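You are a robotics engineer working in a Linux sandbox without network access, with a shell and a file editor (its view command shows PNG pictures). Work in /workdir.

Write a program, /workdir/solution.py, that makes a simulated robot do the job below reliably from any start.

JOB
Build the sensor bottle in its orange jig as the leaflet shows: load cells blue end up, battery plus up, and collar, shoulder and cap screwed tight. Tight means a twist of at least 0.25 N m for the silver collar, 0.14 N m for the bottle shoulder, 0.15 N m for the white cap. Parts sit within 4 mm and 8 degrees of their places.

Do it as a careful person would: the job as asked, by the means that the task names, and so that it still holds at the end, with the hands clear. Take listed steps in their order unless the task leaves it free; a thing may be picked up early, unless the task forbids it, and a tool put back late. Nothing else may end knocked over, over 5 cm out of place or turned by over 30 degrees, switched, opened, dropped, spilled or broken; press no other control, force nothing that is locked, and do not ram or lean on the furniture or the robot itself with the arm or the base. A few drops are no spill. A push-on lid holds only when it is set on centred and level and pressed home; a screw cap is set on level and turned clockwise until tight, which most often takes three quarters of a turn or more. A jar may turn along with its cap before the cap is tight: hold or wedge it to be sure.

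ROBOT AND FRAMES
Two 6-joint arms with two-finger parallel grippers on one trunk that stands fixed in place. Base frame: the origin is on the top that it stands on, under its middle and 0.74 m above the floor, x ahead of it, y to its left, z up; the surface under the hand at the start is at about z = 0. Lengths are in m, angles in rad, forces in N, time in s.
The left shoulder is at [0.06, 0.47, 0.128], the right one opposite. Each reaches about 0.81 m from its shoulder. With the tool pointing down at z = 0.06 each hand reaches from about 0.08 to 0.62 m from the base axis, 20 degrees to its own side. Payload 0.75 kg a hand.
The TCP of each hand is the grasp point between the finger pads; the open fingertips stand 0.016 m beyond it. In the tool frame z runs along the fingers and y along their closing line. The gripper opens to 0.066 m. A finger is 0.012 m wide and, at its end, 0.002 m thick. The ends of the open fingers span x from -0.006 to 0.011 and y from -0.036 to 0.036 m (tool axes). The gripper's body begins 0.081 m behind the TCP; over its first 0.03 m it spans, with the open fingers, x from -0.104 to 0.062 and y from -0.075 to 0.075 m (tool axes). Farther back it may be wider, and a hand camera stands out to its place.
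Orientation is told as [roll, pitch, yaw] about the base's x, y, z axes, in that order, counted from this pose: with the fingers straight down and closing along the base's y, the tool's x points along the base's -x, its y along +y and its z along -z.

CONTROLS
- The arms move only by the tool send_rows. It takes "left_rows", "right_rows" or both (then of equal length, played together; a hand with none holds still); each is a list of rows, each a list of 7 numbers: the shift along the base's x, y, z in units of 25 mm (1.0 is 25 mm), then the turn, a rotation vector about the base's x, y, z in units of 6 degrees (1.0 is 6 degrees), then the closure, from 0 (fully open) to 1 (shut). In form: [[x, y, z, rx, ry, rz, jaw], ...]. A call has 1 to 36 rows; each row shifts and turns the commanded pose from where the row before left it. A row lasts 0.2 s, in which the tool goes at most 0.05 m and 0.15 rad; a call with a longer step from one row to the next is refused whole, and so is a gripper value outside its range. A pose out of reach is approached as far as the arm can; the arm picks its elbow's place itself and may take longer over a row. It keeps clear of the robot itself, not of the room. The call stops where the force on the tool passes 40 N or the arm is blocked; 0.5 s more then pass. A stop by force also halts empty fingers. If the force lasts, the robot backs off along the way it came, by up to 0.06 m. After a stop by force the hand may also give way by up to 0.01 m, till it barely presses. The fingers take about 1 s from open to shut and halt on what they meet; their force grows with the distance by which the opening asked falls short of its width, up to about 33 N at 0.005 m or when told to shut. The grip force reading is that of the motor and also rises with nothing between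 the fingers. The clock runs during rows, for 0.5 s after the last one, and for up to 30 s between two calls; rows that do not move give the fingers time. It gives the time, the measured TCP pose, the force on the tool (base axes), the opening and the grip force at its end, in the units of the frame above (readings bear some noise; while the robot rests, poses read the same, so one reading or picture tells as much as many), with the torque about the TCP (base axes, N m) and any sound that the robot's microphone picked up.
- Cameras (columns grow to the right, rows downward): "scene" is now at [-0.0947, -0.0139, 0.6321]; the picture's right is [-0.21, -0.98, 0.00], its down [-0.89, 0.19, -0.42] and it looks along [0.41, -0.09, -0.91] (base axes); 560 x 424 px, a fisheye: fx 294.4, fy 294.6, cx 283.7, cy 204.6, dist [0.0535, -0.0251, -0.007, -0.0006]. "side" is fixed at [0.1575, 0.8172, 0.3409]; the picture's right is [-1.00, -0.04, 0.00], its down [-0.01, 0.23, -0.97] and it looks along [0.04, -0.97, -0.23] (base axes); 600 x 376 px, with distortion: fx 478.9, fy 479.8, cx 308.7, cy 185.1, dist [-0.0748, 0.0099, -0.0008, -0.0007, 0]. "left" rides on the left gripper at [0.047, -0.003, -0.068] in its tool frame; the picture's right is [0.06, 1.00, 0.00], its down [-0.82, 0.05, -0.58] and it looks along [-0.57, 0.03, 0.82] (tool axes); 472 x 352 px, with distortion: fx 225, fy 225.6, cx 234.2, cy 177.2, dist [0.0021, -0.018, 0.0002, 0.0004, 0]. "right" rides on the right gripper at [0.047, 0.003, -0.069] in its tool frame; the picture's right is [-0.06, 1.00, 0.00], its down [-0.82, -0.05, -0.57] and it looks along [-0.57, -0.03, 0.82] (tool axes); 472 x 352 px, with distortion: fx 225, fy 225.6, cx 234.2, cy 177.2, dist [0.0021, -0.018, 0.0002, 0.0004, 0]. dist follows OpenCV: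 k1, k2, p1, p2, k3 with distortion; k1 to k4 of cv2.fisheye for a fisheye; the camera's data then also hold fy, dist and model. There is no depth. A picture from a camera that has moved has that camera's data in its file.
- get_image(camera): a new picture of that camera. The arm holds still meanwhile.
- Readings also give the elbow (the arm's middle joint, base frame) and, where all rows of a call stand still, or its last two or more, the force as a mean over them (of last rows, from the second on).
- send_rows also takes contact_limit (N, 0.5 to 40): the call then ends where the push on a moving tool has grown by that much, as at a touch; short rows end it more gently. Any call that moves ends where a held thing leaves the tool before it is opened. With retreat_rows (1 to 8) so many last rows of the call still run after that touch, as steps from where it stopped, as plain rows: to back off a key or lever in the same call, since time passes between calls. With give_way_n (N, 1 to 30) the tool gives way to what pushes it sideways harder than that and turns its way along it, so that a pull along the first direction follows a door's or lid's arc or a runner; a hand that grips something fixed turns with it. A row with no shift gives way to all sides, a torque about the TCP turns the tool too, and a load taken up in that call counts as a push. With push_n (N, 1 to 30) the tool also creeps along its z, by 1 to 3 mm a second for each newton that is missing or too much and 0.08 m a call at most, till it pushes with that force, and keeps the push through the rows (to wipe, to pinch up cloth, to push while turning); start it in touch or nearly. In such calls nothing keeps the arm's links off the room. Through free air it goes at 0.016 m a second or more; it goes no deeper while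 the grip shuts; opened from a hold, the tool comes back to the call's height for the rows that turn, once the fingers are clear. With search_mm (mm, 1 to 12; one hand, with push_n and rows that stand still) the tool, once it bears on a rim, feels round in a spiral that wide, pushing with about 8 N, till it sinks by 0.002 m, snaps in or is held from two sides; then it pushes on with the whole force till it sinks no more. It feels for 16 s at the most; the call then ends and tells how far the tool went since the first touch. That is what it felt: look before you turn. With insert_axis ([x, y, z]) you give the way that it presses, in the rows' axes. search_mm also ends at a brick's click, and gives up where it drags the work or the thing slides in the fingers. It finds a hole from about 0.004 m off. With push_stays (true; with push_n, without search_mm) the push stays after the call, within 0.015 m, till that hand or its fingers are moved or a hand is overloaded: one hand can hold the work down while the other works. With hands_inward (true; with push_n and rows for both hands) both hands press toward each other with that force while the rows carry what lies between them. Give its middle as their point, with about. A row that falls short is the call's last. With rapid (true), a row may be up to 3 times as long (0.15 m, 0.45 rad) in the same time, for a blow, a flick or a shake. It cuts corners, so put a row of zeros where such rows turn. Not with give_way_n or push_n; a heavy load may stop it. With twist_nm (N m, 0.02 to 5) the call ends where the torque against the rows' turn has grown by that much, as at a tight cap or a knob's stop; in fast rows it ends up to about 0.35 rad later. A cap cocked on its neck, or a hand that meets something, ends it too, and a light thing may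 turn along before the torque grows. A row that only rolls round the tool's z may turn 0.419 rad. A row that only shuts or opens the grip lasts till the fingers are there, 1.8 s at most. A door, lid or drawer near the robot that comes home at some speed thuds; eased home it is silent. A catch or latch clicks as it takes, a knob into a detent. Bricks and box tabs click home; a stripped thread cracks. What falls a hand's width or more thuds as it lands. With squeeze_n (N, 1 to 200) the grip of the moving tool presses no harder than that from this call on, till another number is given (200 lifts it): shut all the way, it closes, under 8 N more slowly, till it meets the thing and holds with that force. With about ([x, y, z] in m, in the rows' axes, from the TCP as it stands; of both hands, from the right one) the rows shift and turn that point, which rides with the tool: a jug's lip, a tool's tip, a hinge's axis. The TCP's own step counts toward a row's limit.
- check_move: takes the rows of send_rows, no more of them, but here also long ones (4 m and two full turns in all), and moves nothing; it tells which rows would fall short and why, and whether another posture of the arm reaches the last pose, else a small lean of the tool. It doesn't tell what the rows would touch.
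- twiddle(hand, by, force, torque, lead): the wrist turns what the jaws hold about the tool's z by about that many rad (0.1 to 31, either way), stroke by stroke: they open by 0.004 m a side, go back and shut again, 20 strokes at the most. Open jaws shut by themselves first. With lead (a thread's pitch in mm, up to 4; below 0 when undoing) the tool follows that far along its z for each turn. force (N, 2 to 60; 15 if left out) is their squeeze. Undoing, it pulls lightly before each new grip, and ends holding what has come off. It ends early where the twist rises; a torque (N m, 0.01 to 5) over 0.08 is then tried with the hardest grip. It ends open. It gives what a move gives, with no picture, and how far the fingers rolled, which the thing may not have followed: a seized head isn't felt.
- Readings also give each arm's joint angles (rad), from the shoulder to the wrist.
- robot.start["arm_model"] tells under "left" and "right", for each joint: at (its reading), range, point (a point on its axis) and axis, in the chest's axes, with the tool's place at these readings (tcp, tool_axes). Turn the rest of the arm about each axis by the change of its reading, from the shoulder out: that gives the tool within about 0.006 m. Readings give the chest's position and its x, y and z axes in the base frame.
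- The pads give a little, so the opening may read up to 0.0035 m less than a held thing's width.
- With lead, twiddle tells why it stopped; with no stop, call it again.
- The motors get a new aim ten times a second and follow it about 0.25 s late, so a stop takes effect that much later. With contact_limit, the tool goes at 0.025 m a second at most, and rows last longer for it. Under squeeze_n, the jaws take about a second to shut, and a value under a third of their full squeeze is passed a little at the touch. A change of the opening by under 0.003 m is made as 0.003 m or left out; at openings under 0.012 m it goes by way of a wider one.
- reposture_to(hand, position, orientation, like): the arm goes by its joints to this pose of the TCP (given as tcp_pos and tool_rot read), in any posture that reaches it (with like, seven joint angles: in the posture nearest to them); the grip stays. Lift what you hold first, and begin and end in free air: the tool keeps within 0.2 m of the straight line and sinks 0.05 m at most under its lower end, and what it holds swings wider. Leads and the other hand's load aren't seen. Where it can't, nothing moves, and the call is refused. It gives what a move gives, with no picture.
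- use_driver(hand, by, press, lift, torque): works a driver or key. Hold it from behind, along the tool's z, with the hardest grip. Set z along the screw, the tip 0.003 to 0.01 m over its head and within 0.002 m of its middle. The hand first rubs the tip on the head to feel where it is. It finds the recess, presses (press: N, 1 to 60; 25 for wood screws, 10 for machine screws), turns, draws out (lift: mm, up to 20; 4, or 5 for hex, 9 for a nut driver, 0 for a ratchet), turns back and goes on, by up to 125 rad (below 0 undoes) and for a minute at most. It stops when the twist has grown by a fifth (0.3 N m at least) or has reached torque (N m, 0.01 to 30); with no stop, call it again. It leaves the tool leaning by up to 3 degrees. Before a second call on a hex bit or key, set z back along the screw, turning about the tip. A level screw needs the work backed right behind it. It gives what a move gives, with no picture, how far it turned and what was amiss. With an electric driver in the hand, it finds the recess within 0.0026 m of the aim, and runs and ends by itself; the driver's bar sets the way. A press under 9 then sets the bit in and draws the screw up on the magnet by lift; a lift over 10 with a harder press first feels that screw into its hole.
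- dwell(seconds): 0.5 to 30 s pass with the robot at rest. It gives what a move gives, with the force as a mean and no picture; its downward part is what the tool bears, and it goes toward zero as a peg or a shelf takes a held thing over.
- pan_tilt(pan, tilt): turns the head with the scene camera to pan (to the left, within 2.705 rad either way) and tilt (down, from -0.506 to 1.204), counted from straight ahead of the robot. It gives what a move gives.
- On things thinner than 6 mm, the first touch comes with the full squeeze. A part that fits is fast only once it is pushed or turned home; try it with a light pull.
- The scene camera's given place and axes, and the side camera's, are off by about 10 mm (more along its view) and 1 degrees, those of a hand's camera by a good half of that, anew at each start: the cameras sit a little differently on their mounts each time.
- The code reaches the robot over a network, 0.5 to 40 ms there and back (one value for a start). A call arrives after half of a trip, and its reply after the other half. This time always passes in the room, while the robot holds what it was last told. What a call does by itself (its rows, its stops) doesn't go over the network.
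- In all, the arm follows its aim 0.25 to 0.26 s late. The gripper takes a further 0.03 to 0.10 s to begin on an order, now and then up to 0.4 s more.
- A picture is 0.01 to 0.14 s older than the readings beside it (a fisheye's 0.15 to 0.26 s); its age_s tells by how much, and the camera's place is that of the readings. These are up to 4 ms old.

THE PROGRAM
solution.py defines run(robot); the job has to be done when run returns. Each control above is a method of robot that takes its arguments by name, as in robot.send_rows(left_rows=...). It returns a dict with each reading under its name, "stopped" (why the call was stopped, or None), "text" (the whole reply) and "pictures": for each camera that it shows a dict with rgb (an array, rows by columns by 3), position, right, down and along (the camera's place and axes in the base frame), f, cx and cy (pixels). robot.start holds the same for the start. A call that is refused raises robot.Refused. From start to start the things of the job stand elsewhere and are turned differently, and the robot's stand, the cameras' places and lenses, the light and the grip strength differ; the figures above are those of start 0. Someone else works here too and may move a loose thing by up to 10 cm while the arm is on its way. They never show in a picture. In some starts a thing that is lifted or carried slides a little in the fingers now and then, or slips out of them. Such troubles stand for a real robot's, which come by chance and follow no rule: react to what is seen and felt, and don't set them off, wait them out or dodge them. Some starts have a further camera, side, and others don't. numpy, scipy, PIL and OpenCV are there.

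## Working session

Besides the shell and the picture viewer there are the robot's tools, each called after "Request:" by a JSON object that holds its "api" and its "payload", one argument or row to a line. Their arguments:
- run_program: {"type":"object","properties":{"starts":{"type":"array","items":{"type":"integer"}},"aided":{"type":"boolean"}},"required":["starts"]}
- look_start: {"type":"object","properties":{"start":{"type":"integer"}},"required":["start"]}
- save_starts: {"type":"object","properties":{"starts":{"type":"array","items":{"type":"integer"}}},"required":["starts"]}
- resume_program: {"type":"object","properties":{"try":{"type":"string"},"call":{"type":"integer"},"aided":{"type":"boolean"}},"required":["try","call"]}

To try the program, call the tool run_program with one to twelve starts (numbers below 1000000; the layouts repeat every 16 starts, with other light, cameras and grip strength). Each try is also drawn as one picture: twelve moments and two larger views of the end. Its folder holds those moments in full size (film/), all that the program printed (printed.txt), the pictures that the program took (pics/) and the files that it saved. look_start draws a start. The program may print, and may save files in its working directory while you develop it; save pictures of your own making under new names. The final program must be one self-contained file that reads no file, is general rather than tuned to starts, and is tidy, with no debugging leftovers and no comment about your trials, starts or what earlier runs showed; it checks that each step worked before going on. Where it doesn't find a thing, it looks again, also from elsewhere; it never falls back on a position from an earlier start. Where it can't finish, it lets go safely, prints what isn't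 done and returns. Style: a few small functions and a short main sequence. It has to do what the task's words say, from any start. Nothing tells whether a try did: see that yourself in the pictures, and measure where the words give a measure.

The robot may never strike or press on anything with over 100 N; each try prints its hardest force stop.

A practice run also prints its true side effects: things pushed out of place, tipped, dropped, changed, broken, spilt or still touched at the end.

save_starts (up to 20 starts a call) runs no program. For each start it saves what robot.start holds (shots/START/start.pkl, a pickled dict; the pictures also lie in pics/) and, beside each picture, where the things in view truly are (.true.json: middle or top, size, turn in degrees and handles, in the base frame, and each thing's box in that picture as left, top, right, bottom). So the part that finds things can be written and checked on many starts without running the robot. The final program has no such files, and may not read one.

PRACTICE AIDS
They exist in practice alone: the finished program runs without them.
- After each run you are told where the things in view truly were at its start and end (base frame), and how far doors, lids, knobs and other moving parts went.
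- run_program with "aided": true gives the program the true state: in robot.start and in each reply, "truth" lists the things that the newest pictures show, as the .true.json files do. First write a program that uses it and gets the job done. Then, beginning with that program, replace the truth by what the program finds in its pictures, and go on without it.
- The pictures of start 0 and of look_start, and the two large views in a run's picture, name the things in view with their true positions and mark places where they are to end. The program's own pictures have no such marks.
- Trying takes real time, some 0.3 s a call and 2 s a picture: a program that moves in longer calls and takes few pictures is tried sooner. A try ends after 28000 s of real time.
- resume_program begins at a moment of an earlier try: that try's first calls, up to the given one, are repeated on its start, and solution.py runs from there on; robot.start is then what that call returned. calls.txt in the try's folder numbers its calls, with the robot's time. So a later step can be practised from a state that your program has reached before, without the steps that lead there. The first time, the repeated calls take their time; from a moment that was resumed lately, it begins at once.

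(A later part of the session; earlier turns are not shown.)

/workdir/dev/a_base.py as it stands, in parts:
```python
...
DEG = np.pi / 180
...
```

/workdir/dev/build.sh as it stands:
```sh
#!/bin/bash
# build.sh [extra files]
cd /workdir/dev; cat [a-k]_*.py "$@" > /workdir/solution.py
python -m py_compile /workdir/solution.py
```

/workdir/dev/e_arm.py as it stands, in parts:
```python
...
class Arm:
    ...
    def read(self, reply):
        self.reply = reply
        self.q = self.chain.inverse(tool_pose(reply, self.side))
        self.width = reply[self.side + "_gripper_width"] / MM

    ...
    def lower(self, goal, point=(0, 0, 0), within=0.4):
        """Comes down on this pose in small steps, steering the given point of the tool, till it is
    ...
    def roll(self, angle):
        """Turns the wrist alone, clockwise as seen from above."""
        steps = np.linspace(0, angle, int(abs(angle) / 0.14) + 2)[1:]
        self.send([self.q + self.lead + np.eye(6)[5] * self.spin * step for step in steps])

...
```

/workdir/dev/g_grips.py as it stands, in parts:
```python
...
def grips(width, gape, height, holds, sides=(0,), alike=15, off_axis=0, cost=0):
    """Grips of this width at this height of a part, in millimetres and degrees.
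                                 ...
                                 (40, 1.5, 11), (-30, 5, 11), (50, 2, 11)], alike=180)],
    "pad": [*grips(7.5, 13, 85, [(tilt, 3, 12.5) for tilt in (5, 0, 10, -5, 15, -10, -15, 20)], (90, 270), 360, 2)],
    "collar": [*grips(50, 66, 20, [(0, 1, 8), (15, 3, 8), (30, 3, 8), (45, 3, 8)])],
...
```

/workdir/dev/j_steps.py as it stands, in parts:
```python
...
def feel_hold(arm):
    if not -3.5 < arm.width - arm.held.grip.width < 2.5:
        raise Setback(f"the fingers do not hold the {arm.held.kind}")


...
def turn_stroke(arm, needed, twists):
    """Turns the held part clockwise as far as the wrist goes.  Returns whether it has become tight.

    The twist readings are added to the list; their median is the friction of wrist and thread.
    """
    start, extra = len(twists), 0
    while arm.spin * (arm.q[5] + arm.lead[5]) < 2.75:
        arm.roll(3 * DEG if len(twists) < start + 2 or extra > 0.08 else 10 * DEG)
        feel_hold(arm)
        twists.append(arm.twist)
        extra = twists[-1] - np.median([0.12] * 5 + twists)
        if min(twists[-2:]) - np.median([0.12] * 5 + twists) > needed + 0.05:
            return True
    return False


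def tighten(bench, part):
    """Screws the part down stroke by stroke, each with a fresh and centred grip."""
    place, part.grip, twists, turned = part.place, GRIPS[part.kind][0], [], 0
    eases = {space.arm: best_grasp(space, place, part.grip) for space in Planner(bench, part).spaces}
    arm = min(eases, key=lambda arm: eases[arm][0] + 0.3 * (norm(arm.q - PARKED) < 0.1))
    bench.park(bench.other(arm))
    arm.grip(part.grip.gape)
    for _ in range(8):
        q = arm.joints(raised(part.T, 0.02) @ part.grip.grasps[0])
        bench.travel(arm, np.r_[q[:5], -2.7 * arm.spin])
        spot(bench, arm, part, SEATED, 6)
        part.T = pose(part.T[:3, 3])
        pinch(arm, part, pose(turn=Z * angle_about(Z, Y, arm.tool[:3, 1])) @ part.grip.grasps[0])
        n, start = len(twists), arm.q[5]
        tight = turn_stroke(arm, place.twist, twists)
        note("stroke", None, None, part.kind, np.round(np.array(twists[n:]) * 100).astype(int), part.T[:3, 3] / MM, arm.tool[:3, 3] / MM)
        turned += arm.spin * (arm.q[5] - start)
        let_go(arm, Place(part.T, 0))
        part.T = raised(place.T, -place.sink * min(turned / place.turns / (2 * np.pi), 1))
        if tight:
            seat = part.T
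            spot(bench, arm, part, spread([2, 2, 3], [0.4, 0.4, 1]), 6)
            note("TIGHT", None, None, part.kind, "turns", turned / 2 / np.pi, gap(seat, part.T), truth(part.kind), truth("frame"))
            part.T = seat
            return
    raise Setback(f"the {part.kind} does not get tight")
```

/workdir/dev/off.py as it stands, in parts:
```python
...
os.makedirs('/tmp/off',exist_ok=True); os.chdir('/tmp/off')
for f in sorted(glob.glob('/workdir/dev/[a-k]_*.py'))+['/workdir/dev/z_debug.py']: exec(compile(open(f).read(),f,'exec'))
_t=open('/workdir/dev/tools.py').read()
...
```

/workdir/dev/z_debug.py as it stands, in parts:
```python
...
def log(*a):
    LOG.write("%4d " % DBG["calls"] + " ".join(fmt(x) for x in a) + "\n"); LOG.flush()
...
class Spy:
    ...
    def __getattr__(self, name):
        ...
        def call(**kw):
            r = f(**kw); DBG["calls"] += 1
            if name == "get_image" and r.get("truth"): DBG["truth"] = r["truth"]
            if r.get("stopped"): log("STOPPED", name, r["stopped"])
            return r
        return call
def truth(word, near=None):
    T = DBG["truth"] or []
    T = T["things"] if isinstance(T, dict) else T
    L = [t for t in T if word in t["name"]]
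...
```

```bash
cd /workdir/dev && python - <<'E'
import re
s=open('g_grips.py').read()
s=s.replace('''    "pad": [*grips(7.5, 13, 85, [(tilt, 3, 12.5) for tilt in (5, 0, 10, -5, 15, -10, -15, 20)], (90, 270), 360, 2)],''',
'''    "pad": [*grips(7.5, 13, 85, [(tilt, 3, 12.5) for tilt in (5, 0, 10, -5, 15, -10, -15, 20, 30, -25, 40, 50)],
                   (90, 270), 360, 2)],''')
open('g_grips.py','w').write(s)
s=open('j_steps.py').read()
old=s[s.index('    start, extra = len(twists), 0'):s.index('def tighten')]
new='''    start, extra = len(twists), [0, 0]
    while arm.spin * (arm.q[5] + arm.lead[5]) < 2.75:
        arm.roll(3 * DEG if len(twists) < start + 2 or extra[-1] > 0.05 else 10 * DEG)
        feel_hold(arm)
        twists.append(arm.twist)
        extra.append(twists[-1] - np.median([0.12] * 5 + twists))
        if min(extra[-2:]) > needed + 0.07 or extra[-1] > needed + 0.2:
            return True
    return False


'''
s=s.replace(old,new)
open('j_steps.py','w').write(s)
s=open('z_debug.py').read()
s=s.replace('''            if r.get("stopped"): log("STOPPED", name, r["stopped"])
''','''            if r.get("stopped"): log("STOPPED", name, r["stopped"])
            for k in r:
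                if k not in self.start and k != "truth": log("EXTRA", name, k, str(r[k])[:200])
            for line in r.get("text", "").splitlines():
                if any(w in line.lower() for w in ("sound", "heard", "thud", "crack", "click")): log("SOUND", line[:200])
''')
open('z_debug.py','w').write(s)
E
./build.sh z_debug.py && echo ok
```

```text
ok
```

Request:
{"api": "run_program", "payload": {
  "starts": [35,40,46,32],
  "aided": true
}}

```text
start 35: the program ran to its end; ended at 788 s after 823 calls; force stops 0; side effects: none; picture: runs/042_start35/film.png
truly, at the start (base frame, m): load cell middle [0.275, 0.177, 0.038], turned 0.0 degrees; black grip pad middle [0.331, 0.177, 0.051], turned 180.0 degrees; load cell middle [0.275, 0.122, 0.038], turned 0.0 degrees; black grip pad middle [0.331, 0.122, 0.051], turned 180.0 degrees; load cell middle [0.275, 0.067, 0.038], turned 0.0 degrees; black grip pad middle [0.331, 0.067, 0.051], turned 180.0 degrees; load cell middle [0.275, 0.012, 0.038], turned 0.0 degrees; black grip pad middle [0.331, 0.012, 0.051], turned 180.0 degrees; brass weight middle [0.37, -0.225, 0.062], turned -90.0 degrees; purple sensor board middle [0.154, -0.132, 0.007], turned -48.0 degrees; yellow battery middle [0.431, -0.204, 0.011], turned -153.0 degrees; teal light ring middle [0.254, -0.551, 0.005], turned -116.0 degrees; silver collar middle [0.425, -0.053, 0.015], turned -146.0 degrees; bottle shoulder middle [0.263, -0.436, 0.025], turned -138.0 degrees; white cap middle [0.272, -0.231, 0.009], turned 132.0 degrees; bottle frame middle [0.305, -0.12, 0.066], turned -90.0 degrees
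truly, at the end (base frame, m): load cell middle [0.305, -0.104, 0.058], turned -91.0 degrees; black grip pad middle [0.408, -0.132, 0.005], turned 35.0 degrees; load cell middle [0.288, -0.12, 0.058], turned -1.0 degrees; black grip pad middle [0.331, 0.122, 0.051], turned 180.0 degrees; load cell middle [0.305, -0.137, 0.058], turned 89.0 degrees; black grip pad middle [0.331, 0.067, 0.051], turned 180.0 degrees; load cell middle [0.321, -0.12, 0.058], turned -1.0 degrees; black grip pad middle [0.331, 0.012, 0.051], turned 180.0 degrees; brass weight middle [0.305, -0.12, 0.082], turned -66.0 degrees; purple sensor board middle [0.154, -0.132, 0.007], turned -48.0 degrees; yellow battery middle [0.431, -0.204, 0.011], turned -153.0 degrees; teal light ring middle [0.254, -0.551, 0.005], turned -116.0 degrees; silver collar middle [0.425, -0.053, 0.015], turned -146.0 degrees; bottle shoulder middle [0.263, -0.436, 0.025], turned -138.0 degrees; white cap middle [0.272, -0.231, 0.009], turned 132.0 degrees; oscilloscope scale knob middle [0.559, -0.645, 0.115], turned to 0.0 degrees (shut 0.0, open 270.0)
truly, parts that move: oscilloscope scale knob turns from 0 (shut) to 270 (open) degrees: 0 at the start, 0 to 0 on the way, 0 at the end
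Stopped, as the pad is lost.  Not done: pad, collar, board, battery, shoulder, ring, cap.

start 40: the program ran to its end; ended at 1658 s after 1419 calls; force stops 0; side effects: none; picture: runs/042_start40/film.png
truly, at the start (base frame, m): load cell middle [0.275, 0.227, 0.038], turned 0.0 degrees; black grip pad middle [0.331, 0.227, 0.051], turned 180.0 degrees; load cell middle [0.275, 0.172, 0.038], turned 0.0 degrees; black grip pad middle [0.331, 0.172, 0.051], turned 180.0 degrees; load cell middle [0.275, 0.117, 0.038], turned 0.0 degrees; black grip pad middle [0.331, 0.117, 0.051], turned 180.0 degrees; load cell middle [0.275, 0.062, 0.038], turned 0.0 degrees; black grip pad middle [0.331, 0.062, 0.051], turned 180.0 degrees; brass weight middle [0.37, -0.175, 0.062], turned -90.0 degrees; purple sensor board middle [0.459, -0.254, 0.007], turned -36.0 degrees; yellow battery middle [0.153, -0.043, 0.011], turned 17.0 degrees; teal light ring middle [0.458, -0.331, 0.005], turned 71.0 degrees; silver collar middle [0.175, 0.032, 0.015], turned 97.0 degrees; bottle shoulder middle [0.406, -0.055, 0.025], turned -163.0 degrees; white cap middle [0.258, -0.284, 0.009], turned -164.0 degrees; bottle frame middle [0.305, -0.07, 0.066], turned -90.0 degrees
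truly, at the end (base frame, m): load cell middle [0.288, -0.07, 0.058], turned -1.0 degrees; black grip pad middle [0.331, -0.071, 0.072], turned -2.0 degrees; load cell middle [0.305, -0.054, 0.058], turned -91.0 degrees; black grip pad middle [0.279, -0.069, 0.072], turned 179.0 degrees; load cell middle [0.304, -0.087, 0.058], turned 89.0 degrees; black grip pad middle [0.305, -0.044, 0.072], turned 89.0 degrees; load cell middle [0.321, -0.07, 0.058], turned 179.0 degrees; black grip pad middle [0.304, -0.096, 0.072], turned -91.0 degrees; brass weight middle [0.305, -0.07, 0.082], turned -62.0 degrees; purple sensor board middle [0.305, -0.07, 0.147], turned 8.0 degrees; yellow battery middle [0.305, -0.07, 0.153], turned -28.0 degrees; teal light ring middle [0.306, -0.07, 0.185], turned 85.0 degrees; silver collar middle [0.305, -0.07, 0.131], turned 66.0 degrees; bottle shoulder middle [0.305, -0.07, 0.163], turned -2.0 degrees; white cap middle [0.305, -0.07, 0.198], turned -157.0 degrees; oscilloscope scale knob middle [0.559, -0.595, 0.115], turned to 0.0 degrees (shut 0.0, open 270.0)
truly, parts that move: oscilloscope time knob turns from 0 (shut) to 270 (open) degrees: 0 at the start, 0 to 0 on the way, 0 at the end; oscilloscope scale knob turns from 0 (shut) to 270 (open) degrees: 0 at the start, 0 to 0 on the way, 0 at the end; oscilloscope power button slides from 0 (shut) to 2 (open) mm: -0 at the start, -0 to -0 on the way, -0 at the end

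start 46: the program ran to its end; ended at 537 s after 435 calls; force stops 0; side effects: none; picture: runs/042_start46/film.png
truly, at the start (base frame, m): load cell middle [0.125, 0.277, 0.038], turned 0.0 degrees; black grip pad middle [0.181, 0.277, 0.051], turned 180.0 degrees; load cell middle [0.125, 0.222, 0.038], turned 0.0 degrees; black grip pad middle [0.181, 0.222, 0.051], turned 180.0 degrees; load cell middle [0.125, 0.167, 0.038], turned 0.0 degrees; black grip pad middle [0.181, 0.167, 0.051], turned 180.0 degrees; load cell middle [0.125, 0.112, 0.038], turned 0.0 degrees; black grip pad middle [0.181, 0.112, 0.051], turned 180.0 degrees; brass weight middle [0.22, -0.125, 0.062], turned -90.0 degrees; purple sensor board middle [0.124, -0.317, 0.007], turned 20.0 degrees; yellow battery middle [-0.003, -0.129, 0.011], turned 165.0 degrees; teal light ring middle [0.284, -0.254, 0.005], turned -75.0 degrees; silver collar middle [0.313, 0.062, 0.015], turned 108.0 degrees; bottle shoulder middle [-0.073, -0.176, 0.025], turned -41.0 degrees; white cap middle [-0.064, -0.322, 0.009], turned -86.0 degrees; bottle leaflet middle [0.481, 0.038, 0.133], turned -91.0 degrees
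truly, at the end (base frame, m): load cell middle [0.155, -0.036, 0.058], turned -90.0 degrees; black grip pad middle [0.18, -0.019, 0.072], turned 0.0 degrees; load cell middle [0.171, -0.02, 0.058], turned 0.0 degrees; black grip pad middle [0.155, -0.045, 0.072], turned -90.0 degrees; load cell middle [0.155, -0.003, 0.058], turned -90.0 degrees; black grip pad middle [0.155, 0.006, 0.072], turned 90.0 degrees; load cell middle [0.138, -0.02, 0.058], turned 0.0 degrees; black grip pad middle [0.181, 0.112, 0.051], turned 180.0 degrees; brass weight middle [0.155, -0.02, 0.082], turned -81.0 degrees; purple sensor board middle [0.124, -0.317, 0.007], turned 20.0 degrees; yellow battery middle [-0.003, -0.129, 0.011], turned 165.0 degrees; teal light ring middle [0.284, -0.254, 0.005], turned -75.0 degrees; silver collar middle [0.313, 0.062, 0.015], turned 108.0 degrees; bottle shoulder middle [-0.073, -0.176, 0.025], turned -41.0 degrees; white cap middle [-0.064, -0.322, 0.009], turned -86.0 degrees; oscilloscope scale knob middle [0.409, -0.545, 0.115], turned to 0.0 degrees (shut 0.0, open 270.0)
truly, parts that move: oscilloscope scale knob turns from 0 (shut) to 270 (open) degrees: 0 at the start, 0 to 0 on the way, 0 at the end
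Stopped, as the pad is lost.  Not done: pad, collar, board, battery, shoulder, ring, cap.

start 32: the program ran to its end; ended at 1600 s after 1377 calls; force stops 0; side effects: none; picture: runs/042_start32/film.png
truly, at the start (base frame, m): load cell middle [0.225, 0.277, 0.038], turned 0.0 degrees; black grip pad middle [0.281, 0.277, 0.051], turned 180.0 degrees; load cell middle [0.225, 0.222, 0.038], turned 0.0 degrees; black grip pad middle [0.281, 0.222, 0.051], turned 180.0 degrees; load cell middle [0.225, 0.167, 0.038], turned 0.0 degrees; black grip pad middle [0.281, 0.167, 0.051], turned 180.0 degrees; load cell middle [0.225, 0.112, 0.038], turned 0.0 degrees; black grip pad middle [0.281, 0.112, 0.051], turned 180.0 degrees; brass weight middle [0.32, -0.125, 0.062], turned -90.0 degrees; purple sensor board middle [0.304, -0.31, 0.007], turned -175.0 degrees; yellow battery middle [0.205, -0.256, 0.011], turned 74.0 degrees; teal light ring middle [0.118, -0.112, 0.005], turned 55.0 degrees; silver collar middle [0.147, 0.007, 0.015], turned 7.0 degrees; bottle shoulder middle [0.362, -0.014, 0.025], turned 66.0 degrees; white cap middle [0.192, -0.125, 0.009], turned -129.0 degrees; bottle frame middle [0.255, -0.02, 0.066], turned -90.0 degrees
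truly, at the end (base frame, m): load cell middle [0.238, -0.02, 0.058], turned 179.0 degrees; black grip pad middle [0.281, -0.021, 0.072], turned -2.0 degrees; load cell middle [0.271, -0.02, 0.058], turned -1.0 degrees; black grip pad middle [0.229, -0.019, 0.072], turned 178.0 degrees; load cell middle [0.255, -0.003, 0.058], turned -91.0 degrees; black grip pad middle [0.256, 0.006, 0.072], turned 89.0 degrees; load cell middle [0.255, -0.037, 0.058], turned 89.0 degrees; black grip pad middle [0.254, -0.046, 0.072], turned -92.0 degrees; brass weight middle [0.255, -0.02, 0.082], turned -78.0 degrees; purple sensor board middle [0.255, -0.02, 0.147], turned -130.0 degrees; yellow battery middle [0.255, -0.019, 0.153], turned 59.0 degrees; teal light ring middle [0.256, -0.02, 0.186], turned 38.0 degrees; silver collar middle [0.255, -0.02, 0.131], turned -23.0 degrees; bottle shoulder middle [0.255, -0.02, 0.163], turned 145.0 degrees; white cap middle [0.255, -0.02, 0.198], turned -139.0 degrees; oscilloscope scale knob middle [0.509, -0.545, 0.115], turned to 0.0 degrees (shut 0.0, open 270.0)
truly, parts that move: oscilloscope time knob turns from 0 (shut) to 270 (open) degrees: 0 at the start, 0 to 0 on the way, 0 at the end; oscilloscope scale knob turns from 0 (shut) to 270 (open) degrees: 0 at the start, 0 to 0 on the way, 0 at the end; oscilloscope power button slides from 0 (shut) to 2 (open) mm: -0 at the start, -0 to -0 on the way, -0 at the end
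```

```bash
cd /workdir && for s in 35 46; do echo "== $s"; grep -v "   step\|^ *[0-9]* search\|calibrate \|^      " runs/042_start$s/log.txt | grep -n "SETBACK\|STOPPED\|SOUND\|EXTRA\|GAVE\|plan\|PLACED\|PECK" | cut -c1-210 | tail -45; done
```

```text
== 35
991: 785 EXTRA send_rows left joints allow a turn about the tool's z of [2.269, -3.665]
992: 786 EXTRA send_rows left joints allow a turn about the tool's z of [2.269, -3.665]
993: 787 EXTRA send_rows left joints allow a turn about the tool's z of [2.269, -3.665]
994: 788 EXTRA send_rows left joints allow a turn about the tool's z of [2.269, -3.665]
995: 789 EXTRA send_rows left joints allow a turn about the tool's z of [2.269, -3.665]
996: 790 EXTRA send_rows left joints allow a turn about the tool's z of [2.269, -3.665]
997: 791 EXTRA send_rows left joints allow a turn about the tool's z of [2.269, -3.665]
999: 792 EXTRA send_rows left joints allow a turn about the tool's z of [2.269, -3.665]
1000: 792 PECK pad height 19.6 [[-1.9 -0.5 19.6] mm [-1.1 -0.9 -0.5] deg] [-0.7, 5.2, 6.8]
1001: 793 EXTRA send_rows left joints allow a turn about the tool's z of [2.269, -3.665]
1002: 794 EXTRA send_rows left joints allow a turn about the tool's z of [2.269, -3.665]
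1003: 795 EXTRA send_rows left joints allow a turn about the tool's z of [2.269, -3.665]
1004: 796 EXTRA send_rows left joints allow a turn about the tool's z of [2.269, -3.665]
1005: 797 EXTRA get_image taken 
1007: 798 EXTRA send_rows left joints allow a turn about the tool's z of [2.269, -3.665]
1008: 799 EXTRA send_rows left joints allow a turn about the tool's z of [2.269, -3.665]
1009: 800 EXTRA send_rows left joints allow a turn about the tool's z of [2.269, -3.665]
1010: 801 EXTRA send_rows left joints allow a turn about the tool's z of [2.269, -3.665]
1011: 802 EXTRA send_rows left joints allow a turn about the tool's z of [2.269, -3.665]
1012: 803 EXTRA send_rows left joints allow a turn about the tool's z of [2.269, -3.665]
1013: 804 EXTRA send_rows left joints allow a turn about the tool's z of [2.269, -3.665]
1014: 805 EXTRA send_rows left joints allow a turn about the tool's z of [2.269, -3.665]
1015: 806 EXTRA send_rows left joints allow a turn about the tool's z of [2.269, -3.665]
1016: 807 EXTRA send_rows left joints allow a turn about the tool's z of [2.269, -3.665]
1017: 808 EXTRA send_rows left joints allow a turn about the tool's z of [2.269, -3.665]
1018: 809 EXTRA send_rows left joints allow a turn about the tool's z of [2.269, -3.665]
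1019: 810 EXTRA send_rows left joints allow a turn about the tool's z of [2.269, -3.665]
1020: 811 EXTRA send_rows left joints allow a turn about the tool's z of [2.269, -3.665]
1021: 812 EXTRA send_rows left joints allow a turn about the tool's z of [2.269, -3.665]
1022: 813 EXTRA send_rows left joints allow a turn about the tool's z of [2.269, -3.665]
1023: 814 EXTRA send_rows left joints allow a turn about the tool's z of [2.269, -3.665]
1024: 815 EXTRA send_rows left joints allow a turn about the tool's z of [2.269, -3.665]
1025: 816 EXTRA send_rows left joints allow a turn about the tool's z of [2.269, -3.665]
1026: 817 EXTRA send_rows left joints allow a turn about the tool's z of [2.269, -3.665]
1027: 818 EXTRA send_rows left joints allow a turn about the tool's z of [2.269, -3.665]
1029: 818 PECK pad height 19.8 [[ 1.8 -2.  19.8] mm [-2.  -0.9 -0.1] deg] [5.6, -10.9, 10.8]
1030: 818 SETBACK the pad does not go into its place [([0.332, -0.127, 0.087], -6.0, 1)]
1031: 819 EXTRA send_rows left_mean force [1.52, -2.81, 4.18]
1032: 819 EXTRA send_rows right_mean force [0.04, -0.06, -0.25]
1033: 819 EXTRA send_rows left joints allow a turn about the tool's z of [2.269, -3.665]
1034: 820 EXTRA send_rows left joints allow a turn about the tool's z of [2.269, -3.665]
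1035: 821 EXTRA send_rows left joints allow a turn about the tool's z of [2.269, -3.665]
1036: 822 EXTRA get_image taken 
1037: 823 EXTRA send_rows left joints allow a turn about the tool's z of [2.967, -2.967]
1038: 823 GAVE UP the pad is lost
== 46
547: 398 EXTRA send_rows left joints allow a turn about the tool's z of [2.618, -3.316]
548: 399 EXTRA send_rows left joints allow a turn about the tool's z of [2.618, -3.316]
549: 400 EXTRA send_rows left joints allow a turn about the tool's z of [2.618, -3.316]
551: 401 EXTRA send_rows left_mean force [1.16, -1.89, 4.13]
552: 401 EXTRA send_rows right_mean force [-0.01, 0.06, 0.07]
553: 401 EXTRA send_rows left joints allow a turn about the tool's z of [2.618, -3.316]
555: 402 EXTRA send_rows left joints allow a turn about the tool's z of [2.618, -3.316]
556: 403 EXTRA send_rows left joints allow a turn about the tool's z of [2.618, -3.316]
557: 404 EXTRA send_rows left joints allow a turn about the tool's z of [1.222, -4.887]
558: 405 EXTRA get_image taken 
560: 406 EXTRA send_rows left joints allow a turn about the tool's z of [1.222, -4.712]
561: 407 EXTRA send_rows left joints allow a turn about the tool's z of [1.222, -4.712]
562: 408 EXTRA get_image taken 
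564: 409 EXTRA send_rows left joints allow a turn about the tool's z of [1.222, -4.712]
565: 410 EXTRA send_rows left joints allow a turn about the tool's z of [1.222, -4.712]
566: 411 EXTRA send_rows left joints allow a turn about the tool's z of [1.222, -4.712]
567: 412 EXTRA send_rows left joints allow a turn about the tool's z of [1.222, -4.712]
568: 413 EXTRA send_rows left joints allow a turn about the tool's z of [1.222, -4.712]
569: 414 EXTRA send_rows left joints allow a turn about the tool's z of [1.222, -4.712]
570: 415 EXTRA send_rows left joints allow a turn about the tool's z of [1.222, -4.712]
572: 416 EXTRA send_rows left joints allow a turn about the tool's z of [1.222, -4.712]
573: 417 EXTRA send_rows left joints allow a turn about the tool's z of [1.222, -4.712]
574: 418 EXTRA send_rows left joints allow a turn about the tool's z of [1.222, -4.712]
575: 419 EXTRA send_rows left joints allow a turn about the tool's z of [1.222, -4.712]
576: 420 EXTRA send_rows left joints allow a turn about the tool's z of [1.222, -4.712]
577: 421 EXTRA send_rows left joints allow a turn about the tool's z of [1.222, -4.712]
578: 422 EXTRA send_rows left joints allow a turn about the tool's z of [1.222, -4.712]
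579: 422 PECK pad height 4.9 [[-0.4  0.1  4.9] mm [-0.2 -0.2  0.4] deg] [2.1, -3.2, 1.9]
580: 423 EXTRA get_image taken 
583: 424 EXTRA send_rows left joints allow a turn about the tool's z of [1.222, -4.712]
584: 425 EXTRA send_rows left joints allow a turn about the tool's z of [1.222, -4.712]
585: 426 EXTRA send_rows left joints allow a turn about the tool's z of [1.222, -4.712]
586: 427 EXTRA send_rows left joints allow a turn about the tool's z of [1.222, -4.712]
587: 428 EXTRA send_rows left_mean force [0.4, 1.55, -1.06]
588: 428 EXTRA send_rows right_mean force [0.05, -0.06, -0.19]
589: 428 EXTRA send_rows left joints allow a turn about the tool's z of [1.222, -4.712]
590: 429 EXTRA send_rows left joints allow a turn about the tool's z of [1.222, -4.712]
591: 430 EXTRA send_rows left joints allow a turn about the tool's z of [1.222, -4.712]
592: 431 EXTRA send_rows left joints allow a turn about the tool's z of [1.222, -4.712]
593: 432 EXTRA get_image taken 
595: 432 SETBACK the pad is not in its place [([0.155, 0.006, 0.072], 90.0, 0)]
596: 433 EXTRA send_rows left joints allow a turn about the tool's z of [1.222, -4.712]
597: 434 EXTRA get_image taken 
598: 435 EXTRA send_rows left joints allow a turn about the tool's z of [2.967, -2.967]
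599: 435 GAVE UP the pad is lost
```

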